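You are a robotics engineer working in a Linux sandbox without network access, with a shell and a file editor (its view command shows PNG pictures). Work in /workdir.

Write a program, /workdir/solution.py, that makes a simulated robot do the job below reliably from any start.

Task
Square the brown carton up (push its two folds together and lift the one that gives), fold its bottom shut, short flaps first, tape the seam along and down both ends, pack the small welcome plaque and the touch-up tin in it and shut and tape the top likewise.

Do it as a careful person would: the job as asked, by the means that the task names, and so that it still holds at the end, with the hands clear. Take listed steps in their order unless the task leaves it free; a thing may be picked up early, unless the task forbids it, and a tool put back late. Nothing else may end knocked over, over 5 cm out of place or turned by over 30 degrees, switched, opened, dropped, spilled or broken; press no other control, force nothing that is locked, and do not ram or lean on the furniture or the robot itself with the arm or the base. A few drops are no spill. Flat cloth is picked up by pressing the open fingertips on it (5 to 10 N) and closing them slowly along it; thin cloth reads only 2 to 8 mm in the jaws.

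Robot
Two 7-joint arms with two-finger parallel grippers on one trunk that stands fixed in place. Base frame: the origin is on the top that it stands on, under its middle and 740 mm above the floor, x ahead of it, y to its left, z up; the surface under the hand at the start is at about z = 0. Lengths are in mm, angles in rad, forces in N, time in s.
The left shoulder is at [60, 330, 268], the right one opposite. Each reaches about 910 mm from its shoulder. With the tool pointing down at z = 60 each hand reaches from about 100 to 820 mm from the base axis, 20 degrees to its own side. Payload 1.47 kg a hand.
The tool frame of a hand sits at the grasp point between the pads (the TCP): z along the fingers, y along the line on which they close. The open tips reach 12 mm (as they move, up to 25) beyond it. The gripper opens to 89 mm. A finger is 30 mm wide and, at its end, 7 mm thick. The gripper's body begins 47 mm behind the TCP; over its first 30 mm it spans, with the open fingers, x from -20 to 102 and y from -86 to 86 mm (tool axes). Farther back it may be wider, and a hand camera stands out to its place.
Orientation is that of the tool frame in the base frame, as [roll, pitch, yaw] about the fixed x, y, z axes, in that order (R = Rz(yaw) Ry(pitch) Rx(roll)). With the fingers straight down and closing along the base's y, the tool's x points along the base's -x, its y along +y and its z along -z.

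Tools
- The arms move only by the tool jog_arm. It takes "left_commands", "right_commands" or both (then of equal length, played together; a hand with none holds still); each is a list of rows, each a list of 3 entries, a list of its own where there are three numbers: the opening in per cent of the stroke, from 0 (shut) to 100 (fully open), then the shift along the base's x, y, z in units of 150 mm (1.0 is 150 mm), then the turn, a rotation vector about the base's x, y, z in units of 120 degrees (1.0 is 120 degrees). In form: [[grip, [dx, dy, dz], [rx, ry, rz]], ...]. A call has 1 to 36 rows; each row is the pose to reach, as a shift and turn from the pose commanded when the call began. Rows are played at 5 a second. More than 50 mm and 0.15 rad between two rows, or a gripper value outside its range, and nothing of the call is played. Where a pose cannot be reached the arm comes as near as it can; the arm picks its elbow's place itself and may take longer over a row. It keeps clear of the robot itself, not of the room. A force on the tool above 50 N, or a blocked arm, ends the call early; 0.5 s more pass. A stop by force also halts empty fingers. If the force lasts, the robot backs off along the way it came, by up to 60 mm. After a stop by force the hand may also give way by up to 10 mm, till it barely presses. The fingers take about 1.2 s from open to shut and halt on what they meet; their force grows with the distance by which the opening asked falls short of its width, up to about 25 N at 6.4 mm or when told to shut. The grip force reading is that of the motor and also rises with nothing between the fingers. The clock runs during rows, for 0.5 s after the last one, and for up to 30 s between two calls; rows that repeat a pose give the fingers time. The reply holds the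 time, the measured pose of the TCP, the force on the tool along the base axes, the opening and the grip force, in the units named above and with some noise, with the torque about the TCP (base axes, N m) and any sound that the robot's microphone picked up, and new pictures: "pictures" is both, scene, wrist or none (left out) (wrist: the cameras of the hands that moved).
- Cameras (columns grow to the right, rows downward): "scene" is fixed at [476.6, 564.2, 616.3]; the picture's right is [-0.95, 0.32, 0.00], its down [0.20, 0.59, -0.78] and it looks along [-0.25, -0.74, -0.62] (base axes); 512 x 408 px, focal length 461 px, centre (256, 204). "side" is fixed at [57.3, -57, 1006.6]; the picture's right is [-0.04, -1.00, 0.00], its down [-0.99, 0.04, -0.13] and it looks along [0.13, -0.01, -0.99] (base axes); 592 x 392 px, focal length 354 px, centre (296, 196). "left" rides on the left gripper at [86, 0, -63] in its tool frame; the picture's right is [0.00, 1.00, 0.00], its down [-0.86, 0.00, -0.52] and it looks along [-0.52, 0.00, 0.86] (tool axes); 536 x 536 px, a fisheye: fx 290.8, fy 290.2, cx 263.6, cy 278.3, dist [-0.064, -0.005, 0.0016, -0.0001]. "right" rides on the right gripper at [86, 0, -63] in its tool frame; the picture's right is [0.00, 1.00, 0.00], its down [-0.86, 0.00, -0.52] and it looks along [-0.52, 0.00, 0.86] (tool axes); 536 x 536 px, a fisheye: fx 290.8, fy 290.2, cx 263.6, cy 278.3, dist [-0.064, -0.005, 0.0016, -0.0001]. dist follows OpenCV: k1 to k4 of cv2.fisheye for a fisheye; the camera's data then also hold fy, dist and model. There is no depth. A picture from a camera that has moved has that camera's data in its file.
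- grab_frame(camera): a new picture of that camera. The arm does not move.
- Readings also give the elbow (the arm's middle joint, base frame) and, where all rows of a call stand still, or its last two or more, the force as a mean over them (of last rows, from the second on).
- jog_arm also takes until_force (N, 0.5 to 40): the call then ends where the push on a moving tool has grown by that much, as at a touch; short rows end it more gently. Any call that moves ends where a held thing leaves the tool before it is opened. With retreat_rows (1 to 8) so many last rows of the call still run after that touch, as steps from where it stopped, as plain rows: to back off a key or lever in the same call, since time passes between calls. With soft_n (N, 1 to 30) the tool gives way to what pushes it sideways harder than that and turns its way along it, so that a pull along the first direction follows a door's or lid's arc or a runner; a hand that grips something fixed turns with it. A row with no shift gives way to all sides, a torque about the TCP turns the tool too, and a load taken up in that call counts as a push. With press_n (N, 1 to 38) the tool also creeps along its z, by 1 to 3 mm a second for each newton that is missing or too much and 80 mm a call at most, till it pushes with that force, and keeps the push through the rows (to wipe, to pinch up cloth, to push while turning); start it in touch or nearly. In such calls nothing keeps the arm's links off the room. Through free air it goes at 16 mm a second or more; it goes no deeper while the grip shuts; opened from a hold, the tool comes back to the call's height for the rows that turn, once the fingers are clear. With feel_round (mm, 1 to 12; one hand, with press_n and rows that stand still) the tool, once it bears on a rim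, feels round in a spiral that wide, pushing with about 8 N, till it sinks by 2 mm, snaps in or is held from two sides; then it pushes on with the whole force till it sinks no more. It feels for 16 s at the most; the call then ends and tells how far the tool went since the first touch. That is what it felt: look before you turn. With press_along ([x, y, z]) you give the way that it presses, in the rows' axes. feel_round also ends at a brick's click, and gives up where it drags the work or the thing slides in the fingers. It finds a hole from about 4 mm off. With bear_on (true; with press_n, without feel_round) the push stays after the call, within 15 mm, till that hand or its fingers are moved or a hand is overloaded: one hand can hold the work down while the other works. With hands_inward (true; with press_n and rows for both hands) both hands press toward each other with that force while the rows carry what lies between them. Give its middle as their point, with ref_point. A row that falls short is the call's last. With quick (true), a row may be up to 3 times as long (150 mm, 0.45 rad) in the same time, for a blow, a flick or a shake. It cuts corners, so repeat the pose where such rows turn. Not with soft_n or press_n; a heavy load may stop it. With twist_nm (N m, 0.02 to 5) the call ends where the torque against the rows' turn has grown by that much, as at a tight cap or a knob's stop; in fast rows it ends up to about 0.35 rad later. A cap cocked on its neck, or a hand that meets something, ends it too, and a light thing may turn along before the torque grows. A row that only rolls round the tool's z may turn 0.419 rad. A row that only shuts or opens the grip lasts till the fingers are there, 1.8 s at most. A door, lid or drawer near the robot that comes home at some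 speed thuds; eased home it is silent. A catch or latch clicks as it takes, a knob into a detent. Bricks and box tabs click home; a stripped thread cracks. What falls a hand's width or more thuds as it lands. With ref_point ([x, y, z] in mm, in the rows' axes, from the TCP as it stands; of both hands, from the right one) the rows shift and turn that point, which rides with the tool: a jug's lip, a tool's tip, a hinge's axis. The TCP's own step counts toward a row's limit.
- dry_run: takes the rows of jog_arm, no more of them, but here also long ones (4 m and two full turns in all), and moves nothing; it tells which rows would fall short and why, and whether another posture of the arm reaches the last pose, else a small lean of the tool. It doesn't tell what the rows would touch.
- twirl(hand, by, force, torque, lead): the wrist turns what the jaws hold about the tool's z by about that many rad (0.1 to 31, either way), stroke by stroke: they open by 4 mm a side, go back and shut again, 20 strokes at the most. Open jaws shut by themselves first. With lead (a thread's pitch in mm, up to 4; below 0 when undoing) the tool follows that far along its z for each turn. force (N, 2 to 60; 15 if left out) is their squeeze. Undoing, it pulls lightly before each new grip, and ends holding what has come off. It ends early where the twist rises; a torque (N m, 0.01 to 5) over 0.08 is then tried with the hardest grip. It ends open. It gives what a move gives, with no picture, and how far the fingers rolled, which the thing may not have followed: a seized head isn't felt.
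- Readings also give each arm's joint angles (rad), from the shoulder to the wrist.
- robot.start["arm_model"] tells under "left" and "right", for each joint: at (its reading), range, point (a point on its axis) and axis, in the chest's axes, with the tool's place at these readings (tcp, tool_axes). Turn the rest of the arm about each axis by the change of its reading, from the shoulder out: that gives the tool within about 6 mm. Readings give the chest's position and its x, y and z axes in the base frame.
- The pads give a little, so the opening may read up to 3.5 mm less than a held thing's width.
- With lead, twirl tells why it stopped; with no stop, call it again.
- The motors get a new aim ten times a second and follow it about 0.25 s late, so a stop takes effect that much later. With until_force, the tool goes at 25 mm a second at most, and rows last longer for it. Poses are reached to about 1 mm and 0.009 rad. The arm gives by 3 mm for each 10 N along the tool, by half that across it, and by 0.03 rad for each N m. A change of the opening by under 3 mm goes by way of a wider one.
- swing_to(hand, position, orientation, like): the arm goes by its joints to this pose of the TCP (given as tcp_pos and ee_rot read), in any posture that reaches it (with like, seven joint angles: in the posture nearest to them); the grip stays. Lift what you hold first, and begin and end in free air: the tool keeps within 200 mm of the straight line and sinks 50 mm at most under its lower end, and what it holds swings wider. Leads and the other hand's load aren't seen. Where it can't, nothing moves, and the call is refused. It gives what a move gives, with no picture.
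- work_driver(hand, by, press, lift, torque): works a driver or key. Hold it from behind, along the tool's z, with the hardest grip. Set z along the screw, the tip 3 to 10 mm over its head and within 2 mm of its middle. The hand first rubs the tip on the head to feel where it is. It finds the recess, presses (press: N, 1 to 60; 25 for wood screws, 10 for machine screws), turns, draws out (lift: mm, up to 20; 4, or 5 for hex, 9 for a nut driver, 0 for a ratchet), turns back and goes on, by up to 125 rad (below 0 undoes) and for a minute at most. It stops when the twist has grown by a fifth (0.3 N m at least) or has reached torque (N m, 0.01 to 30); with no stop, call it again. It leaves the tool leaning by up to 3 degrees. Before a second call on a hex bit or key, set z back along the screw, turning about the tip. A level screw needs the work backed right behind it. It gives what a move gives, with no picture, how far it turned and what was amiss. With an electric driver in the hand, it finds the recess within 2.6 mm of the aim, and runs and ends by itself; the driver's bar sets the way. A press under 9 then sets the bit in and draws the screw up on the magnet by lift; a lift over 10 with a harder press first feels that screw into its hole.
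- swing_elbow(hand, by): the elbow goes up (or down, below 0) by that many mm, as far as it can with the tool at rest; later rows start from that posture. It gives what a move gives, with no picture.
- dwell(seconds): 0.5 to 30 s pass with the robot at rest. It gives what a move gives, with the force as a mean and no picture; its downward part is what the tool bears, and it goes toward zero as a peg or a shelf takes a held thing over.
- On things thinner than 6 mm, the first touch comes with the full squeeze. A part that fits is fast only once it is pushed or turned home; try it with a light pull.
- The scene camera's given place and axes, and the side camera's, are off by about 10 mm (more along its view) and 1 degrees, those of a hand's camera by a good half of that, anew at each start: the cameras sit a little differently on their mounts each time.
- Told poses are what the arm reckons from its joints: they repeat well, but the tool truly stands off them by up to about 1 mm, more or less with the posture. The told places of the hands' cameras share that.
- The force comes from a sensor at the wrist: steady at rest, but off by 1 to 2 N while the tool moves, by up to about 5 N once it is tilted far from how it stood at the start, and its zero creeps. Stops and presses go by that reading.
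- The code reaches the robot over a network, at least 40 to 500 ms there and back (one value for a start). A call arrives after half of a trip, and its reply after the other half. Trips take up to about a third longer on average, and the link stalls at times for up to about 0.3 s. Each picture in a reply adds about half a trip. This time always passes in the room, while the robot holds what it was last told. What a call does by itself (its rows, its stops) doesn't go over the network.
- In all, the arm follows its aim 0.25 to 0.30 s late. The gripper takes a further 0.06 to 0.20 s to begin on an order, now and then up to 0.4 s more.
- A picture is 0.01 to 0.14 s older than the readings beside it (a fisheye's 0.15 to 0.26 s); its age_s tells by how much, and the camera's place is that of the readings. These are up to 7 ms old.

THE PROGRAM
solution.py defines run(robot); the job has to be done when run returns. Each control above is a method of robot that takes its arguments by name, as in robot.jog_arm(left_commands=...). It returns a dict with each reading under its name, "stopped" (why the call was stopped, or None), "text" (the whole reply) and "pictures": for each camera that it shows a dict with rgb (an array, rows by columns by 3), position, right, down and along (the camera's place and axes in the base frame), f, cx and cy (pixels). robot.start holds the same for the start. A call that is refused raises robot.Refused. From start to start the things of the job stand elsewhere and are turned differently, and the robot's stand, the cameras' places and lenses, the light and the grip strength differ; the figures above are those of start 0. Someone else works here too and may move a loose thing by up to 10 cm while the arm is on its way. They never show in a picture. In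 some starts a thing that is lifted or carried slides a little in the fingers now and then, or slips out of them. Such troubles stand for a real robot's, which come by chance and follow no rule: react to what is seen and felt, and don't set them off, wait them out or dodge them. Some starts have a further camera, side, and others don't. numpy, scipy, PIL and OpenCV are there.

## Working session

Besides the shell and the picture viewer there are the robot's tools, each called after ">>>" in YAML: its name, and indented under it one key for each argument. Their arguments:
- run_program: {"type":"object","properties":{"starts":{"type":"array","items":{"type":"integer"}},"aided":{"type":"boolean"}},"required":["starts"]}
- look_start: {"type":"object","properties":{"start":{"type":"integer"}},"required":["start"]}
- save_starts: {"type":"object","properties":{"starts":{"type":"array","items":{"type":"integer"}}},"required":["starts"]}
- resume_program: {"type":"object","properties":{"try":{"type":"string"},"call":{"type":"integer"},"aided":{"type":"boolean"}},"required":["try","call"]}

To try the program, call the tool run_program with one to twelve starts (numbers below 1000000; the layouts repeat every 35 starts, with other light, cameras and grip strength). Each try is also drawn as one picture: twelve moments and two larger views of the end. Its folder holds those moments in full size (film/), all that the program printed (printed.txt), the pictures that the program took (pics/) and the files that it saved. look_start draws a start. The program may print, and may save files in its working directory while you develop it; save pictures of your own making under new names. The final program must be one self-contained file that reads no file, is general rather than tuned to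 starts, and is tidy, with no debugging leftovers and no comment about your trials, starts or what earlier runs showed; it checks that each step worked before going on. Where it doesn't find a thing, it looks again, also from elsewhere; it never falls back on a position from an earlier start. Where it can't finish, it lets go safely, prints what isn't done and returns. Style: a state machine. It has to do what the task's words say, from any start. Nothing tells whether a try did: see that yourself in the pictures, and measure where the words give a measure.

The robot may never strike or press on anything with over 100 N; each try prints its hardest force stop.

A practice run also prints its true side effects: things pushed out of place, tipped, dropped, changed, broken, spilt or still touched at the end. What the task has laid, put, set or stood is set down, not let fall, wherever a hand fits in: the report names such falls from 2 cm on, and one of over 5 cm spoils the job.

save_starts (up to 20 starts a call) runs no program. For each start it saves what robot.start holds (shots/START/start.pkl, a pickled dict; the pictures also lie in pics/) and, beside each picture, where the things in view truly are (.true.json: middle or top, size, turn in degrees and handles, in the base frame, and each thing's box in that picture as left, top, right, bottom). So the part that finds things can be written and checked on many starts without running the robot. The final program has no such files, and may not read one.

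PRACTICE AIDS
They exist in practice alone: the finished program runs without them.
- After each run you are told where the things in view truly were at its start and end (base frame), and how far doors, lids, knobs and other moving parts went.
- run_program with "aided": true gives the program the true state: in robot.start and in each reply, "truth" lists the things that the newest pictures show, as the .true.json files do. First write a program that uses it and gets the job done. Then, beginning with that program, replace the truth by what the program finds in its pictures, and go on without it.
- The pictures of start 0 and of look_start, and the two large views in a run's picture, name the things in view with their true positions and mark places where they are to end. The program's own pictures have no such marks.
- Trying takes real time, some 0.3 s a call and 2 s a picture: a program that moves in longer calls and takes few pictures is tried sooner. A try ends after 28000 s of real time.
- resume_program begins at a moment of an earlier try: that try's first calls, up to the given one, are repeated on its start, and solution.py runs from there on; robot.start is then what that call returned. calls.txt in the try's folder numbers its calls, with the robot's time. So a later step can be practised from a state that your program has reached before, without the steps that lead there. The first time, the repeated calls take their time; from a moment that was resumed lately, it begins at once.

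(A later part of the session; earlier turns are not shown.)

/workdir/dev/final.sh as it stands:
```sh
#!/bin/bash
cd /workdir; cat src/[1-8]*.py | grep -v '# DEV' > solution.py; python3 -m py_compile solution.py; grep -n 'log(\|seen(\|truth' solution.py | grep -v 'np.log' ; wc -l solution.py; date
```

View /tmp/a.png

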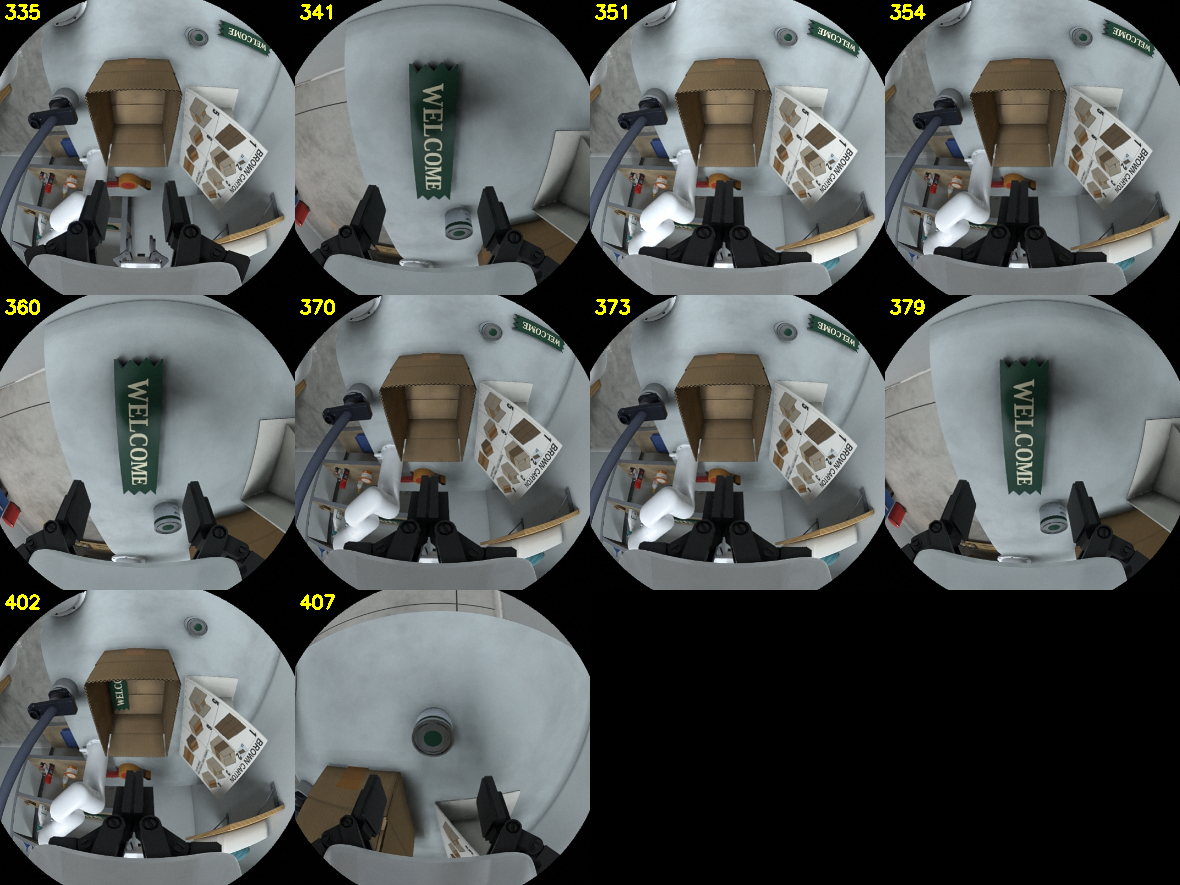

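```bash
cd /workdir && dev/final.sh && diff solution.py backup/solution_065.py && echo same; wc -l src/*.py; cat src/80_job.py
```

```text
1854 solution.py
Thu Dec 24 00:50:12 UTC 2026
same
  124 src/10_geometry.py
  263 src/20_arms.py
  193 src/30_rig.py
  197 src/40_view.py
  121 src/45_figures.py
   84 src/58_things.py
   93 src/60_square.py
   53 src/61_turn.py
  113 src/62_flaps.py
  145 src/64_tape.py
   38 src/66_pack.py
  444 src/80_job.py
 1868 total
# ---------------------------------------------------------------- the job

def surroundings(side, width=690):
    """What the arms keep out of at this bench: its shelves, walls and rack, and the leaflet's stand.
    side 1: the robot faces the wall; -1: it has the wall behind it. width: how far off the rack is."""
    bench = Pose() if side > 0 else Pose.flat(295, 0, 180)
    fixed = [((455, -900, 375), (900, 10, 620)), ((465, -900, 920), (900, 150, 1200)),
             ((700, -900, 0), (900, 900, 1200)), ((-900, -900, 0), (170, -width, 1200)),
             ((-900, -1200, 0), (900, -830, 1200))]
    stand, end = (Block((0, -480, 0), (200, y, 305), bench @ Pose(x * X, turn(Y, 29.5)))
                  for x, y in ((348, 75), (440, 165)))
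    return {("room", side): [Block(*corners, bench) for corners in fixed] + [stand], ("doubtful", side): [end]}


def viewpoints(hand):
    """Poses from which a hand looks over the table, the most telling first."""
    side, back, ahead = SIDE[hand], axes((sind(10), 0, -cosd(10)), X), axes(-Z, -X)
    return [Pose((260, 150 * side, 400), from_end(hand, 22)), Pose((250, 230 * side, 340), back),
            Pose((330, 200 * side, 330), ahead), Pose((250, 460 * side, 330), back),
            Pose((200, 110 * side, 380), back), Pose((330, 400 * side, 330), ahead)]


# For each side that the robot may face: where things are out of the way and easy to take.
PARKING = {1: {PLAQUE: [(560, 255), (460, 305), (600, 305)], TIN: [(395, 212), (400, 300)],
               GUN: [(60, -565, 8)], ON_HUB: [(192, -573, 8)]},
           -1: {PLAQUE: [(-255, -280), (-285, -280)], TIN: [(-165, -200)],
                GUN: [(320, 195, 135)], ON_HUB: [(247, 305, 135)]}}
STANDING_UP = {1: [(250, -550, 200), (200, -500, 80)], -1: [(400, 200, 70), (330, 230, 80)]}
LAYING_DOWN = {1: [(200, -550, 140), (200, -550, 120), (300, -500, 280)], -1: [(330, 330, 80), (330, 230, 140)]}
TURNS = {PLAQUE: (0, 180), TIN: range(0, 360, 45)}
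GRASPS = {PLAQUE: [from_above(4, yaw, offset, lean) for offset in (0, 35, -35, 60, -60) for lean in (0, 20, -20)
                   for yaw in TURNS[PLAQUE]],
          TIN: [from_above(22, yaw, 0, lean) for lean in (0, 20, -20) for yaw in TURNS[TIN]],
          GUN: [from_above(12, yaw, 40, lean) for lean in (0, -20, 15) for yaw in (0, 180)]}
GRASPS.update({name: [from_above(78, yaw + 180 * (name == ON_HANDLE), 0, lean)
                      for yaw, lean in ((0, 20), (180, -20), (0, 5), (0, 40), (180, -40))] for name in STANCES})
UPSIDE_DOWN_GRASP, *GRASPS[ON_HUB] = (Pose(REEL * (-1, 1, 0) - 3 * Z) @ grasp for grasp in [GUN_GRASP] + GRASPS[GUN])
BENCH_PLACE, TAPING_PLACE = Pose.flat(BENCH, 0), Pose.flat(205, -35, -2)
# The angles of the flaps (left, right, far, near) at each stage.
OPEN, SHORT_HALF, SHORT_IN = (0, 0, 0, 0), (42, 42, 0, 0), (84, 84, 0, 0)
AJAR, SHUT = (86, 86, 42, 42), (90, 90, 90, 90)


def alike(name, *poses):
    """The poses in which a thing lies just as it does in one of these."""
    return [pose @ Pose.flat(0, 0, yaw) for pose in poses for yaw in TURNS.get(name, [0])]


def distance(name, pose, blocks):
    """How far a thing in this pose stays from the blocks."""
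    return min([(block.distance(pose.at(HULL[name][:, :3])) - HULL[name][:, 3]).min() for block in blocks] + [np.inf])


class Job:
    """The state machine. Each state looks, acts, checks and gives the next state."""

    ATTEMPTS = 6

    def __init__(self, robot):
        self.rig = Rig(robot)
        self.lying = {}         # where the loose things were last seen
        self.held = {}          # for each hand, what it holds and how
        self.side = self.box = self.doubted = self.gun_home = self.taper = None
        self.retry = None       # the state that follows trouble
        self.waiting = None     # the state that waits for a fallen gun
        self.end = "bottom"
        self.to_do = ["square the carton up", "fold the bottom shut", "tape the bottom", "pack the plaque",
                      "pack the tin", "fold the top shut", "tape the top"]
        self.entered = []

    def run(self):
        state = self.survey
        while state:
            if self.attempts(state) >= self.ATTEMPTS:
                return self.give_up()
            log("STATE", state.__name__)  # DEV
            self.entered.append((state, self.end))
            self.retry = state
            try:
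                state = state()
            except (Trouble, self.rig.robot.Refused) as trouble:
                print(f"{state.__name__} ({self.end}): {trouble}")
                log("TROUBLE", trouble)  # DEV
                self.back_off()
                state = self.retry
                if self.side and GUN not in self.lying and state != self.right_gun:
                    self.waiting, state = state, self.right_gun
        print("The carton is packed and taped.")

    def attempts(self, state):
        return self.entered.count((state, self.end))

    def done(self, task):
        self.to_do = [other for other in self.to_do if other != task]

    def back_off(self):
        """Takes both hands off the work."""
        rig = self.rig
        for hand in HANDS:
            if hand in self.held and not holds(rig, hand, self.held[hand][0]):
                self.lying.pop(self.held.pop(hand)[0], None)
                rig.load[hand] = np.zeros((0, 4))
            if hand not in self.held and 1.5 < rig.width(hand) < 10:
                rig.set_grip(hand, 20)
            if rig.aim[hand].p[2] < 260:
                rig.shift(hand, 15 * Z - 25 * rig.aim[hand].R[:, 2], step=10)
                rig.shift(hand, min(130, 290 - rig.aim[hand].p[2]) * Z, until_force=15)

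    def give_up(self):
        for hand, (name, _) in list(self.held.items()):
            try:
                self.put(hand, self.gun_home if name == GUN else self.lying[name])
            except (Trouble, self.rig.robot.Refused) as trouble:
                print(f"The {name} could not be put down: {trouble}")
        print("Not done: " + ", ".join(self.to_do or ["put the tape gun back"]))

    # ------------------------------------------------------------ looking

    def looks(self, least=1):
        """Ever more views, from one viewpoint after another."""
        views = []
        for poses in zip(*map(viewpoints, HANDS)):
            try:
                views = views + self.rig.look_from({hand: pose for hand, pose in zip(HANDS, poses) if hand not in self.held})
            except NoWay:
                continue
            if len(views) >= least:
                yield views

    def spot(self, name, views):
        """Looks for a loose thing in these views and notes where it lies."""
        taken = [block for other in (PLAQUE, GUN) if other != name for block in self.rig.blocks.get(other, [])]
        figure = (name in self.lying and recognise(name, self.lying[name], views)) or find(name, views, taken)
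        seen(self.rig, name, figure, views)  # DEV
        if figure:
            self.note(name, figure.pose)
        return figure

    def note(self, name, pose):
        self.lying[name] = pose
        self.rig.blocks[name] = [Block(*corners, pose) for corners in OUTLINE[name]]

    def locate(self, name):
        need(any(self.spot(name, views) for views in self.looks()), f"the {name} is not to be seen")
        return self.lying[name]

    def still_there(self, name, *hands):
        figure = recognise(name, self.lying[name], self.rig.look(*hands))
        return figure and self.lying[name].gap(figure.pose)[0] < 8

    def locate_carton(self, figure_of, shapes):
        """Fits the opened carton in each of these shapes, the likeliest first: where it is expected,
        then farther from there. Gives the shape that it has, and the views."""
        for views in self.looks():
            for offsets in ([(0, 0)], [(x, y) for x in (-70, 0, 70) for y in (-70, 0, 70)]):
                figures = [figure_of(self.box.shifted((x, y, 0)), shape) for shape in shapes for x, y in offsets]
                for figure in figures:
                    fit([figure], views, (30, 18, 10, 6, 4))
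                figure = max(figures, key=lambda one: one.match + 0.02 * (one is figures[0]))
                seen(self.rig, "box", figure, views)  # DEV
                if shows(figure, 40):
                    self.box = figure.pose.shifted(self.box.p[2] * Z)
                    self.rig.blocks[CARTON] = [Block(*bounds(figure.build(*figure.values[3:])), figure.pose)]
                    return figure.values[3:], views
        raise Trouble("the carton does not look as it should")

    def locate_box(self, *shapes):
        shape, views = self.locate_carton(box_figure, shapes)
        return shape[1:], views

    def box_to(self, place, *shapes, slack=25):
        """Finds the standing carton and, if it is too far from the place, slides it there. Gives its flaps."""
        goal = place.shifted(self.box.p[2] * Z)
        for _ in range(3):
            flaps, _ = self.locate_box(*shapes)
            if np.dot(self.box.gap(goal), (1, 120)) < slack:
                return flaps
            slide_carton(self.rig, self.box, goal, LID + 8 + 80 * cosd(flaps.min()))
            self.box = goal
        raise Trouble("the carton does not follow the hands")

    # ------------------------------------------------------------ handling loose things

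    def handler(self, name):
        """The hand on whose side of the bench a thing belongs."""
        return LEFT if (self.side > 0) == (name in (PLAQUE, TIN)) else RIGHT

    def take(self, hand, name, grasps):
        """Picks a thing up with the first of these grasps that can be reached."""
        rig = self.rig
        rig.set_grip(hand, opening(name, 25))
        for _ in range(3):
            pose = self.lying.get(name) or self.locate(name)
            self.make_way(hand, pose)
            grasp = grasps[rig.travel(hand, *[descent(pose @ one) for one in grasps], ignore=[name])]
            if not self.spot(name, rig.look(hand)):
                self.locate(name)
            elif pose.gap(self.lying[name])[0] < 12:
                break
        else:
            raise Trouble(f"the {name} is not where it was seen")
        pose = min(alike(name, self.lying[name]), key=lambda one: one.gap(pose)[1])
        grip_thing(rig, hand, name, pose @ grasp)
        self.held[hand] = name, grasp
        if name == GUN:
            self.gun_home = self.gun_home or pose
            self.taper = Taper(rig) if grasp is GUN_GRASP else None
        lift_thing(rig, hand, name, grasp)

    def make_way(self, hand, pose):
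        """The other hand withdraws if this one has to work on its side or under it."""
        if SIDE[hand] * pose.p[1] < -60 or pose.gap(self.rig.aim[OTHER[hand]])[0] < 220:
            self.rig.travel(OTHER[hand], [viewpoints(OTHER[hand])[3]])

    def put(self, hand, *places):
        name, grasp = self.held[hand]
        self.make_way(hand, places[0])
        self.note(name, put_down(self.rig, hand, name, self.taper.grasp if grasp is GUN_GRASP and self.taper else grasp,
                                 alike(name, *places)))
        del self.held[hand]

    def grasps_for(self, name, places):
        """Some grasps with which a thing can be taken and set down at one of these places."""
        hand, pose = self.handler(name), self.lying.get(name) or self.locate(name)
        return list(itertools.islice((
            grasp for grasp in GRASPS.get(name, []) if self.rig.reaches(hand, descent(pose @ grasp), [name])
            and any(self.rig.reaches(hand, descent(goal @ grasp), [name]) for goal in alike(name, *places))), 8))

    def bring(self, name, *places):
        """Puts a thing at one of these places, with the hand that has it or else the one on whose side it belongs."""
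        hand = next((hand for hand, (thing, _) in self.held.items() if thing == name), None)
        if not hand:
            hand, grasps = self.handler(name), self.grasps_for(name, places)
            if not grasps:
                self.rig.blocks.pop(("doubtful", self.side), None)
                raise NoWay(f"the {hand} hand cannot move the {name}")
            self.take(hand, name, grasps)
        self.put(hand, *places)

    def park(self, name):
        others = [block for other in (PLAQUE, TIN) if other != name for block in self.rig.blocks.get(other, [])]
        places = [Pose.flat(*place) for place in PARKING[self.side][name]]
        self.bring(name, *[place for place in places if distance(name, place, others) > 15] or places)

    def fetch(self, hand, name, grasps):
        """Gets a thing into the hand with one of these grasps, by way of its parking place if need be."""
        if hand in self.held and self.held[hand][1] in grasps:
            return
        if not self.held:
            with contextlib.suppress(NoWay):
                return self.take(hand, name, grasps)
        self.park(name)
        self.take(hand, name, grasps)

    def within(self, name):
        """Where a loose thing lies in the carton's frame, if it lies inside."""
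        place = self.box.inverse().at((self.lying.get(name) or self.locate(name)).p)
        return place if not self.held and (np.abs(place[:2]) < (85, 120)).all() else None

    def pack(self, name, x):
        self.locate_box(OPEN)
        if self.within(name) is None:
            hand = self.handler(name)
            self.fetch(hand, name, GRASPS[name][:len(TURNS[name])])
            if not set_inside(self.rig, hand, name, self.box, self.held[hand][1], x):
                self.park(name)
                raise Trouble(f"the {name} does not get down to the carton's floor")
            del self.held[hand]
            self.lying[name] = self.box @ Pose(x * X)
        self.rig.blocks.pop(name, None)
        self.done(f"pack the {name}")

    # ------------------------------------------------------------ the states

    def survey(self):
        """Finds the things, and from them how the hands' cameras truly sit."""
        rig = self.rig
        rig.blocks = {**surroundings(1), **surroundings(-1), "unseen": [Block((-900, -900, 0), (900, 900, 60))]}
        rig.set_grips(100, 100)
        for views in self.looks(6):
            for pose in search(Figure(BROWN, flat_parts), views, LOOKS[CARTON][2], [], 1):
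                fit([Figure(BROWN, flat_parts, pose)], views, mounts=rig.mounts.values())
            figures = {name: self.spot(name, views) for name in THINGS}
            if all(figures.values()):
                fit(figures.values(), views, mounts=rig.mounts.values())
                self.side = facing(figures[CARTON].pose)
                gun_reach = np.abs(figures[GUN].pose.at(HULL[GUN][:, :3])[:, 1]) + HULL[GUN][:, 3]
                rig.blocks = surroundings(self.side, max(690, gun_reach[1] + 115, gun_reach.max() + 60))
                for name, figure in figures.items():
                    self.note(name, figure.pose)
                    seen(rig, name, figure, views)  # DEV
                return self.clear_bench
        raise Trouble("not to be seen: " + ", ".join(name for name in THINGS if name not in self.lying))

    def clear_bench(self):
        """Moves the loose things out of the room that the carton and the hands need."""
        flat = self.lying[CARTON]
        needed = [Block((-160, -330, 0), (160, 165, 50), pose) for pose in (flat, squaring_place(flat))]
        needed.append(Block((110, -450, 0), (345, 450, 50)))
        for name, blocks in ((PLAQUE, needed), (TIN, needed), (GUN, [Block((235, -400, 0), (345, 0, 50))])):
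            if distance(name, self.lying.get(name) or self.locate(name), blocks) < 0:
                self.park(name)
        return self.centre_carton

    def centre_carton(self):
        """Drags the flat carton to its place, aiming past it by as much as it has fallen short."""
        aim = None
        for _ in range(4):
            flat = self.locate(CARTON)
            goal = squaring_place(flat)
            way, angle = flat.gap(goal)
            if way < 8 and angle < 0.055:
                return self.square_carton
            aim = aim @ flat.inverse() @ goal if aim and way < 20 and angle < 0.2 else goal
            drag_flat(self.rig, flat, aim, self.check_flat)
            self.note(CARTON, goal)
        raise Trouble("the flat carton does not follow the hands")

    def check_flat(self):
        """Makes sure from close by that the flat carton still lies there; if it did after all, not again."""
        flat = self.lying[CARTON]
        if not self.doubted or self.doubted.gap(flat)[0] > 4:
            self.doubted = flat
            need(self.still_there(CARTON, *HANDS), "the carton has been moved")

    def square_carton(self):
        flat, self.retry = self.lying[CARTON], self.centre_carton
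        square_up(self.rig, flat, (1.5, 0, -1.5)[self.attempts(self.square_carton) % 3], self.check_flat)
        self.box = Pose.flat(*flat.p[:2], wrap(flat.yaw, 180), 89)
        self.rig.blocks[CARTON] = [Block((-137, -160, -89), (137, 160, 89), self.box)]
        return self.stand_bottom_up

    def stand_bottom_up(self):
        (angle,), _ = self.locate_carton(lambda tube, shape: Figure(BROWN, tube_parts, tube, shape, [10]), [[90]])
        need(abs(angle - 90) < 35, "the carton has not stayed open")
        stand_carton(self.rig, self.box, self.side)
        self.done("square the carton up")
        self.expect_box(BENCH_PLACE.shifted(ON_FLAPS * Z))
        return self.fold_short

    def expect_box(self, box):
        self.box, self.rig.blocks[CARTON] = box, carton_block(box)

    def fold_short(self):
        self.box_to(BENCH_PLACE, OPEN, SHORT_HALF, SHORT_IN)
        fold_short_flaps(self.rig, self.box, 150 if self.end == "bottom" else 138)
        return self.fold_long

    def fold_long(self):
        flaps = self.box_to(BENCH_PLACE, SHORT_IN, (0, 84, 0, 0), (84, 0, 0, 0), AJAR, slack=35)
        if flaps[:2].min() < 30:
            return self.fold_short
        if flaps[2:].min() < 25:
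            fold_long_flaps(self.rig, self.box, flaps[2])
        return self.tack

    def tack(self):
        if self.held:
            self.park(GUN)
        if self.box_to(TAPING_PLACE, AJAR, SHUT, slack=15)[2:].min() < 15:
            return self.fold_long
        self.done(f"fold the {self.end} shut")
        self.fetch(RIGHT, GUN, [GUN_GRASP])
        self.taper.tack(self.box)
        return self.tape

    def tape(self):
        self.retry = self.tape_again
        _, views = self.locate_box(SHUT, AJAR)
        log("tack share", tape_share(self.box, views, range(-60, -25, 8), [LID]))  # DEV
        if tape_share(self.box, views, range(-60, -25, 8), [LID]) < 0.4:
            return self.tack
        self.fetch(RIGHT, GUN, [GUN_GRASP])
        self.taper.strip(self.box)
        return self.return_gun

    def tape_again(self):
        if self.held:
            self.park(GUN)
        self.box_to(TAPING_PLACE, SHUT, AJAR, slack=15)
        return self.tape

    def right_gun(self):
        """Gets a fallen gun onto its plate again: from its hub it is stood up, and from standing it is laid down."""
        names = [name for name, _ in self.held.values()] or (
            name for views in self.looks(6) for name in (GUN, *STANCES) if self.spot(name, views))
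        name = next(iter(names), None)
        need(name, "the tape gun is not to be seen")
        if name == GUN:
            return self.waiting
        places, change = LAYING_DOWN, Pose().turned(turn(X, 45), -25 * Y)
        if name == ON_HUB:
            self.fetch(RIGHT, name, [UPSIDE_DOWN_GRASP])
            places, change = STANDING_UP, STANCES[ON_NOSE] @ STANCES[ON_HUB].inverse()
        self.bring(name, *[Pose.flat(*place) @ change for place in places[self.side]])
        del self.lying[name], self.rig.blocks[name]
        return self.right_gun

    def return_gun(self):
        if self.end == "bottom" and self.side > 0:
            self.park(GUN)
            return self.inspect_tape
        try:
            self.bring(GUN, self.gun_home)
        except NoWay:
            self.park(GUN)
            self.bring(GUN, self.gun_home)
        self.gun_home = None
        return self.inspect_tape

    def inspect_tape(self):
        _, views = self.locate_box(SHUT)
        shares = [tape_share(self.box, views, range(-115, 116, 10), [LID])]
        shares += [tape_share(self.box, views, [y], LID - np.arange(10, 41, 6)) for y in (124, -124)]
        log("tape shares", shares)  # DEV
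        if shares[0] < 0.85 or min(shares) < 0.6:
            return self.tape_again
        self.done(f"tape the {self.end}")
        return self.turn_upright if self.end == "bottom" else None

    def turn_upright(self):
        self.box_to(BENCH_PLACE, SHUT, slack=15)
        flip_carton(self.rig, self.box)
        self.expect_box(BENCH_PLACE.shifted(LID * Z))
        self.end = "top"
        return self.pack_plaque

    def pack_plaque(self):
        self.pack(PLAQUE, 0)
        return self.make_room

    def make_room(self):
        beyond = self.within(PLAQUE)[0] > 5
        push_plaque_aside(self.rig, self.handler(PLAQUE), self.box @ Pose.flat(0, 0, 180 * beyond))
        self.lying[PLAQUE] = self.box @ Pose((55 if beyond else -55) * X)
        return self.pack_tin

    def pack_tin(self):
        self.pack(TIN, -5 * np.sign(self.box.inverse().at(self.lying[PLAQUE].p)[0]))
        return self.fold_short


def run(robot):
    Job(robot).run()
```

```bash
cd /workdir && cat src/58_things.py src/66_pack.py src/45_figures.py src/40_view.py
```

```text
# ---------------------------------------------------------------- picking and placing
# A loose thing's frame: origin on the table under its middle (the gun: its handle), x along it.

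WIDTH = {PLAQUE: 52, TIN: 51, GUN: 23, ON_HUB: 23, ON_NOSE: 51, ON_HANDLE: 51, ON_ROLLER: 51}
OUTLINE = {PLAQUE: [((-100, -26, 0), (100, 26, 19))], TIN: [((-26, -26, 0), (26, 26, 46))],
           GUN: [((-65, -13, 0), (75, 13, 46)), ((73, -29, 0), (185, 83, 60)), ((185, -48, 0), (250, 30, 58))],
           CARTON: [((-137, -290, 0), (137, 120, 14))]}
HULL = {PLAQUE: np.array([(x, 0, 10, 28) for x in (-80, -40, 40, 80)], float),
        TIN: np.array([(0, 0, 23, 33)], float),
        GUN: np.array([(-45, 0, 29, 18), (-10, 0, 29, 18), (55, 0, 29, 18), (195, -15, 29, 32), (232, -28, 29, 30)]
                      + [(129 + 31 * cosd(a), 27 + 31 * sind(a), 29, 34) for a in range(0, 360, 60)])}
OUTLINE.update({name: [bounds([stance.at(cuboid(*corners))]) for corners in OUTLINE[GUN]]
                for name, stance in STANCES.items()})
HULL.update({name: stance.balls(HULL[GUN]) for name, stance in STANCES.items()})
HOVER = 100 * Z


def from_above(height, yaw=0, offset=0, lean=0):
    """A grasp with the fingertips at this height."""
    R = turn(Z, yaw) @ turn(Y, lean) @ axes(-Z, X)
    return placed(R, (0, 0, 22), (offset, 0, height + 15 * abs(sind(lean))))


def descent(target):
    """The way to a grasp: from above or, if the fingers do not close level, straight on."""
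    return [target.shifted(HOVER) if abs(target.R[2, 1]) < 0.2 else target @ Pose(-HOVER), target]


def opening(name, spare):
    return (WIDTH[name] + spare) / 0.888


def holds(rig, hand, name):
    return abs(rig.width(hand) - WIDTH[name]) < 6


def grip_thing(rig, hand, name, target):
    """From above the thing, goes down and grips it."""
    start, _ = descent(target)
    down = rig.move(hand, start, start.toward(target, 0.35)) and rig.move(hand, target, until_force=9)
    if down:
        rig.set_grip(hand, 0)
        if holds(rig, hand, name):
            return
        rig.set_grip(hand, 100)
    rig.shift(hand, start.p - target.p, step=15)
    raise Trouble(f"the fingers do not get round the {name}")


def lift_thing(rig, hand, name, grasp):
    rig.blocks.pop(name, None)
    rig.load[hand] = grasp.inverse().balls(HULL[name])
    rig.shift(hand, HOVER, step=15)
    need(holds(rig, hand, name), f"the {name} has slipped out of the hand")


def lower(rig, hand, target, start):
    """Lowers the held thing until it is borne; gives how far above the target that was.
    One that hangs askew in the fingers touches early, and is pressed level."""
    rig.move(hand, target.shifted(start * Z), step=20)
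    for force in (4, 9):
        rig.move(hand, target.shifted(-4 * Z), step=4, until_force=force)
        early = rig.pose(hand).p[2] - target.p[2]
        if early < 7:
            break
    return early


def let_go(rig, hand, name, spare=20):
    rig.set_grip(hand, opening(name, spare))
    rig.load[hand] = np.zeros((0, 4))


def put_down(rig, hand, name, grasp, goals):
    """Sets the held thing on the table at the first goal that can be reached; gives that goal."""
    goal = goals[rig.travel(hand, *[descent(goal @ grasp) for goal in goals])]
    need(holds(rig, hand, name), f"the {name} has slipped out of the hand")
    lower(rig, hand, goal @ grasp, 70)
    need(holds(rig, hand, name), f"the {name} has slipped out of the hand")
    let_go(rig, hand, name)
    rig.move(hand, descent(rig.aim[hand])[0], step=20)
    return goal


# ---------------------------------------------------------------- packing

FLOOR = -44.5                   # height of the carton's floor over its middle


def set_inside(rig, hand, name, box, grasp, x):
    """Sets the held thing on the floor of the open carton; tells whether it got there."""
    def target(side):
        return box @ Pose((x, -8 * side, FLOOR + grasp.p[2]), axes(-Z, side * Y))

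    side = (1, -1)[rig.travel(hand, *[[target(side).shifted(215 * Z), target(side)] for side in (1, -1)],
                              ignore=[CARTON])]
    need(holds(rig, hand, name), f"the {name} has slipped out of the hand")
    inside = lower(rig, hand, target(side), 205) < 15
    need(holds(rig, hand, name), f"the {name} has slipped out of the hand")
    if inside:
        let_go(rig, hand, name, 9)
    rig.move(hand, target(side).shifted(215 * Z), step=20)
    return inside


def push_plaque_aside(rig, hand, box):
    """Slides the plaque to the wall at the carton's -x, which frees the middle of the floor."""
    def finger(side, x, lean, height):
        return box @ placed(turn(Y, lean) @ axes(-Z, side * Y), (0, 0, 24.2), (x, -8 * side, FLOOR + height))

    def course(side):
        return [finger(side, 47, -16, 215), finger(side, 47, -16, 7), finger(side, -17, 5, 7),
                finger(side, -10, 5, 12), finger(side, -8, 5, 215)]

    rig.set_grip(hand, 0)
    poses = course((1, -1)[rig.travel(hand, course(1), course(-1), ignore=[CARTON])])
    down = rig.move(hand, poses[1], until_force=5)
    rig.move(hand, *(poses[2:4] if down else poses[:1]), step=6)
    rig.move(hand, poses[4], step=20)
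    need(down, "the finger does not get down beside the plaque")


# ---------------------------------------------------------------- how the things look
# Each colour is scaled so that the thing stands out from the table by about 1.

THINGS = CARTON, GUN, PLAQUE, TIN = "carton", "tape gun", "plaque", "tin"
BROWN, RED, GREEN, DARK_GREEN = vec(2, 0, -2), vec(1.1, -1.6, 0.5), vec(-2.2, 3, -1.1), vec(-1.5, 2, -1)
ORANGE, GREY = vec(1, 1.5, -2.5), vec(1, 1, 1) / 3
REEL, ROLLER = vec(129.5, 26.3, 29), vec(235, -32, 29)      # their middles in the gun's frame
ROLLER_RADIUS = 12.5
# The other ways in which a fallen gun can rest: its pose over the spot under its reel.
ON_NOSE, ON_HANDLE, ON_ROLLER, ON_HUB = (f"tape gun on its {part}" for part in ("nose", "handle", "roller", "hub"))
STANCES = {name: placed(turn(Y, pitch) @ turn(X, roll), REEL, height * Z) for name, pitch, roll, height
           in ((ON_NOSE, 48, -90, 54), (ON_HANDLE, -20, -90, 54), (ON_ROLLER, 186, -90, 60), (ON_HUB, 0, 180, 25))}


def flat_parts():
    """The flat carton about the middle of the wall it lies on; the fold at y = -290 gives."""
    return [np.vstack([cuboid((-135, 117, 0), (135, 117, 7)), cuboid((-137, -288, 4.5), (137, -288, 12))])]


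def plaque_parts():
    return [cuboid((-93, -25, 3), (93, 25, 19))]


def tin_parts():
    """The dab of paint on the lid."""
    return [disc(0, 0, 46, 9.2)]


def hub_parts():
    return [disc(*REEL[:2], 52.7, 36.6)]


def gun_parts():
    """The handle and the reel's hub."""
    return [cuboid((-58, -9.5, 14), (65, 9, 42))] + hub_parts()


def fallen_parts(name):
    """The gun's handle, its reel and the tape from there round the roller, as far as its plate lets them show."""
    reel = np.vstack([disc(*REEL[:2], z, 53) for z in (5, 52)])
    tape = np.vstack([[(169, 61, z), *disc(*ROLLER[:2], z, ROLLER_RADIUS)[::3]] for z in (5, 52)])
    parts = [cuboid((-58, -9.5, 16), (54, 9, 44)), reel[reel[:, 1] > 37]] if name == ON_HUB else [gun_parts()[0], reel, tape]
    return [STANCES[name].at(part) for part in parts]


def tube_parts(angle):
    """The opened carton lying on its side, its end walls risen by this angle."""
    wall = cuboid((-135, -121, 0), (135, 121, 0))
    return [np.vstack([wall + (0, 85 * cosd(angle), 2), wall + (0, -85 * cosd(angle), 6 + 170 * sind(angle))])]


def box_figure(box, flaps):
    """The standing carton, which may be a little skew, with its upper flaps (left, right, far, near)
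    folded by about these angles."""
    def parts(skew, *angles):
        built = [cuboid((-88.5, -123.5, 1), (88.5, 123.5, box.p[2] + 49))]
        for angle, hinge, half in zip(angles, ((0, 122, 46.5), (0, -122, 46.5), (87, 0, 50.5), (-87, 0, 50.5)),
                                      (83, 83, 119, 119)):
            outward = unit(hinge * vec(1, 1, 0))
            along, normal = flap_axes(outward, angle)
            built.append(hinge + box.p[2] * Z + cuboid((0, -half, -1.5), (86, half, 1.5))
                         @ np.array([along, np.cross(Z, outward), normal]))
        return [part + np.outer(part[:, 0], sind(skew) * Y) for part in built]

    return Figure(BROWN, parts, box, (0, *flaps), (2, 4, 4, 4, 4))


LOOKS = {CARTON: (BROWN, flat_parts, range(-90, 90, 5)), GUN: (RED, gun_parts, range(0, 360, 8)),
         PLAQUE: (DARK_GREEN, plaque_parts, range(0, 180, 8)), TIN: (GREEN, tin_parts, [0]),
         **{name: (BROWN / 2, functools.partial(fallen_parts, name), range(0, 360, 10)) for name in STANCES}}


def shows(figure, least=12, match=0.65):
    return figure.seen >= least and figure.match > match


def recognise(name, pose, views):
    """The thing's figure fitted near this pose, or None."""
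    figure = Figure(*LOOKS[name][:2], pose)
    fit([figure], views)
    return figure if shows(figure, 8 if name == TIN else 25, 0.57 if name in STANCES else 0.65) else None


def find(name, views, taken):
    """The thing's figure wherever it lies on the table outside the blocks, or None."""
    colour, parts, yaws = LOOKS[name]
    for pose in search(Figure(GREEN if name == PLAQUE else colour, parts), views, yaws, taken):
        figure = recognise(name, pose, views)
        if figure and name == CARTON:
            turned = figure.pose @ Pose.flat(0, -170, 180)
            if slot_depth(turned, views) > slot_depth(figure.pose, views):
                figure = recognise(name, turned, views)
        if figure:
            return figure
    return None


def excess(colour, points, beside, views):
    """For each point, how much more of the colour it has than the places beside it; nan if unseen."""
    total = count = 0
    for view in views:
        trio = points + np.multiply.outer((0, 1, -1), beside)[:, None]
        seen, (here, *others) = view.sees(trio).all(0), view.tint(colour, view.pixels(trio))
        total, count = total + seen * (here - np.mean(others, 0)), count + seen
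    return np.where(count, total / np.maximum(count, 1), np.nan)


def slot_depth(flat, views):
    """How dark the slots between the upper flaps are where this pose has them."""
    slots = vec(-120, -100, -80, -60, 60, 80, 100, 120)[:, None] * X
    return max(np.nansum(excess(-GREY, flat.at(slots + (0, y, 12)), 12 * flat.R[:, 1], views))
               for y in range(-55, -44, 2))


def tape_share(box, views, ys, zs):
    """The share of these places round the carton's seam that is seen to bear tape."""
    places = box.at([(x, y, z) for x in (-9, 9) for y in ys for z in zs])
    tint = excess(ORANGE, places, 48 * box.R[:, 0], views)
    return (tint > 0.3).sum() / max(np.isfinite(tint).sum(), 1)


# ---------------------------------------------------------------- pictures

POSTS = np.array([(0, 0, z, 30) for z in range(120, 700, 35)] + [(0, 0, 25, 58), (0, 0, 70, 45)]
                 + [(x, 0, 90, 42) for x in (-80, -40, 0, 40)]
                 + [(60, y, z, 66 - z / 15) for y in (-330, 330) for z in range(0, 200, 40)], float)
MOUNT_DOUBT = vec(6, 6, 6, 0.01, 0.01, 0.01)        # how far a hand camera may sit off its told place


class View:
    """A hand camera's picture, with the balls of the robot that stand in it."""

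    def __init__(self, picture, mount, balls):
        rgb = np.asarray(picture["rgb"], np.float32)
        self.mount, self.light = mount, np.log(cv2.GaussianBlur(rgb, (0, 0), 0.7) + 6)
        self.told = Pose(picture["position"], np.column_stack([picture[k] for k in ("right", "down", "along")]))
        self.centre, self.focal = vec(picture["cx"], picture["cy"]), vec(picture["f"], picture["fy"])
        self.bend = np.append(picture["dist"][::-1], 1)
        self.balls = balls[norm(balls[:, :3] - self.told.p) > balls[:, 3] + 15]

    @property
    def pose(self):
        return self.told @ Pose(self.mount[:3], Rotation.from_rotvec(self.mount[3:]).as_matrix())

    def pixels(self, points):
        local = self.pose.inverse().at(points)
        aside = norm(local[..., :2]) + 1e-9
        angle = np.minimum(np.arctan2(aside, local[..., 2]), 1.6)
        return self.centre + self.focal * local[..., :2] * (angle * np.polyval(self.bend, angle ** 2) / aside)[..., None]

    def holds(self, pixels):
        size = vec(*self.light.shape[1::-1])
        return (np.abs(pixels - size / 2) < size / 2 - 4).all(-1) & (norm((pixels - self.centre) / self.focal) < 0.98)

    def sees(self, points):
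        rays, centres = points - self.pose.p, self.balls[:, :3] - self.pose.p
        nearest = np.clip(unit(rays) @ centres.T, 0, norm(rays)[..., None])
        miss = norm(centres) ** 2 - 2 * nearest * (unit(rays) @ centres.T) + nearest ** 2
        return self.holds(self.pixels(points)) & (miss > self.balls[:, 3] ** 2).all(-1)

    def tint(self, colour, pixels):
        """How strongly these pixels show a colour, given as weights of log red, green and blue."""
        return ndimage.map_coordinates(self.light @ colour, np.moveaxis(pixels, -1, 0)[::-1], order=1, mode="nearest")


def cuboid(corner, opposite):
    return np.stack(np.meshgrid(*zip(corner, opposite)), -1).reshape(-1, 3).astype(float)


def disc(x, y, z, radius):
    return np.array([(x + radius * cosd(a), y + radius * sind(a), z) for a in range(0, 360, 15)])


def bounds(parts):
    return np.vstack(parts).min(0), np.vstack(parts).max(0)


class Figure:
    """A thing as it shows: convex parts of one colour. Its values are x, y, yaw and those that
    `build` makes the parts from; `doubt` tells how far off each may be."""

    def __init__(self, colour, build, pose=Pose(), values=(), doubt=()):
        self.colour, self.build = colour, build
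        self.values, self.doubt = vec(*pose.p[:2], pose.yaw, *values), vec(40, 40, 15, *doubt)
        self.match = self.seen = 0.0

    def placement(self, values):
        return Pose.flat(*values[:3])

    @property
    def pose(self):
        return self.placement(self.values)

    def corners(self, values):
        return self.placement(values).at(np.vstack(self.build(*values[3:])))

    def outline(self, view):
        """Visible points of the outline as weights of the corners, and their normals in the picture,
        a pixel long or, close by, as long as a mm and a half."""
        corners = self.corners(self.values)
        rays = (corners - view.pose.p) @ axes(corners.mean(0) - view.pose.p, view.pose.R[:, 0])
        flat = (300 * rays[:, :2] / np.maximum(rays[:, 2:], 1)).astype(np.float32)
        firsts = np.cumsum([0] + [len(part) for part in self.build(*self.values[3:])])
        rims = [first + cv2.convexHull(flat[first:last], returnPoints=False)[:, 0]
                for first, last in zip(firsts, firsts[1:])]
        weights, tangents, pick = [], [], np.eye(len(corners))
        for rim in rims:
            for a, b in zip(rim, np.roll(rim, -1)):
                count = int(norm(flat[b] - flat[a]) / 6 + 0.8)
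                for share in (np.arange(count) + 0.5) / max(count, 1):
                    weight = pick[a] + share * (pick[b] - pick[a])
                    x, y, depth = weight @ rays
                    beside = 300 * vec(x, y) / depth + 3 * unit(flat[b] - flat[a])[::-1] * (1, -1)
                    if all(cv2.pointPolygonTest(flat[other], beside, True) < -2 for other in rims):
                        weights.append(weight)
                        tangents.append(unit(corners[b] - corners[a]))
        weights = np.reshape(weights, (-1, len(corners)))
        points = weights @ corners
        shown = view.sees(points)
        ahead = view.pixels(points + np.reshape(tangents, (-1, 3))) - view.pixels(points)
        normals = unit(ahead)[:, ::-1] * (1, -1) * np.maximum(1, 450 / norm(points - view.pose.p))[:, None]
        return weights[shown], normals[shown]


class HeldFigure(Figure):
    """A thing between the fingers. Its values are how far it has slid along the pads and turned in them."""

    def __init__(self, colour, build, grasp):
        super().__init__(colour, build)
        self.tool, self.grasp, self.doubt = Pose(), grasp, vec(15, 15, 20)

    def placement(self, values):
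        return self.tool @ Pose((values[0], 0, values[1]), turn(Y, values[2])) @ self.grasp.inverse()


def find_edges(view, colour, pixels, normals, span):
    """How far along each normal the colour ends, and whether it does."""
    steps = np.arange(-span - 4, span + 4.1, 0.25)
    probes = pixels[:, None] + steps[:, None] * normals[:, None]
    fall = -14 * ndimage.gaussian_filter1d(view.tint(colour, probes), 4, order=1) * view.holds(probes)
    peak = (fall == ndimage.maximum_filter1d(fall, 9)) & (fall > 0.25) & (np.abs(steps) <= span)
    best = (peak * np.minimum(fall, 0.7) * np.exp(-0.7 * (steps / span) ** 2)).argmax(1)
    return steps[best], peak.any(1)


def fit(figures, views, spans=(18, 10, 6, 4), mounts=()):
    """Moves the figures' outlines onto the edges in the views, correcting these camera mounts too."""
    unknowns = [(figure.values, figure.values.copy(), figure.doubt) for figure in figures]
    unknowns += [(mount, np.zeros(6), MOUNT_DOUBT) for mount in mounts]

    def outline_pixels():
        corners = {figure: figure.corners(figure.values) for figure in figures}
        return [view.pixels(weights @ corners[figure]) for figure, view, weights, _ in outlines]

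    for span in spans:
        outlines = [(figure, view, *figure.outline(view)) for figure in figures for view in views]
        pixels = outline_pixels()
        offsets, found = map(np.concatenate, zip(*[find_edges(view, figure.colour, some, normals, span)
                                                   for (figure, view, _, normals), some in zip(outlines, pixels)]))
        pixels, normals, slopes = np.vstack(pixels), np.vstack([outline[3] for outline in outlines]), []
        for values, _, doubt in unknowns:
            for nudge in np.diag(doubt / 100):
                values += nudge
                slopes.append(100 * ((np.vstack(outline_pixels()) - pixels) * normals).sum(1) / norm(normals) ** 2)
                values -= nudge
        slopes, left = np.array(slopes), offsets
        strain = np.concatenate([(values - expected) / doubt for values, expected, doubt in unknowns])
        for scale in np.geomspace(span, span / 5, 6):
            trust = 0.3 * found / (1 + (left / scale) ** 2)
            step = np.linalg.solve(slopes * trust @ slopes.T + np.eye(len(slopes)), slopes * trust @ offsets - strain)
            left = offsets - step @ slopes
        for values, _, doubt in unknowns:
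            values += step[:len(values)] * doubt
            step = step[len(values):]
    for figure in figures:
        own = np.concatenate([np.full(len(weights), other is figure) for other, _, weights, _ in outlines])
        figure.seen = own.sum()
        figure.match = (own & found & (np.abs(left) < 2)).sum() / max(own.sum(), 1)


CELL = 4
GROUND = np.stack(np.meshgrid(np.arange(-360, 700, CELL), np.arange(-780, 780, CELL), [0], indexing="ij"), -1)[:, :, 0]


def likeness(part, colour, views, yaws):
    """For each yaw and place, how well a part stands out there in the views laid over each other on its level."""
    points = GROUND + (part[:, 2].max() + part[:, 2].mean()) / 2 * Z
    shown = sights = np.zeros(points.shape[:2])
    for view in views:
        seen, tint = view.sees(points), view.tint(colour, view.pixels(points))
        if seen.any():
            shown, sights = shown + seen * np.clip(tint - np.median(tint[seen]), 0, 1), sights + seen
    shown = np.float32(shown / (sights + 0.5))
    half, scores = int(norm(part[:, :2]).max() / CELL) + 8, []
    for yaw in yaws:
        inside = np.zeros((2 * half + 1,) * 2, np.float32)
        cells = np.round((part @ turn(Z, yaw).T)[:, 1::-1] / CELL + half).astype(np.int32)
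        cv2.fillConvexPoly(inside, cv2.convexHull(cells), 1)
        around = np.float32(np.abs(ndimage.distance_transform_edt(1 - inside) - 3.5) < 2)
        scores.append(cv2.filter2D(shown, -1, inside / inside.sum() - around / around.sum()))
    return scores


def search(figure, views, yaws, taken, count=5):
    """The likeliest poses of a thing on the table."""
    scores = np.mean([likeness(part, figure.colour, views, yaws) for part in figure.build()], 0)
    best, poses = np.max(scores, 0), []
    for block in taken:
        best[block.distance(GROUND) < 15] = 0
    for _ in range(count):
        cell = np.unravel_index(best.argmax(), best.shape)
        if best[cell] > 0.12:
            poses.append(Pose.flat(*GROUND[cell][:2], yaws[np.argmax([score[cell] for score in scores])]))
            poses[-1].score = best[cell]  # DEV
        best[norm(GROUND - GROUND[cell]) < 60] = 0
    return poses
```

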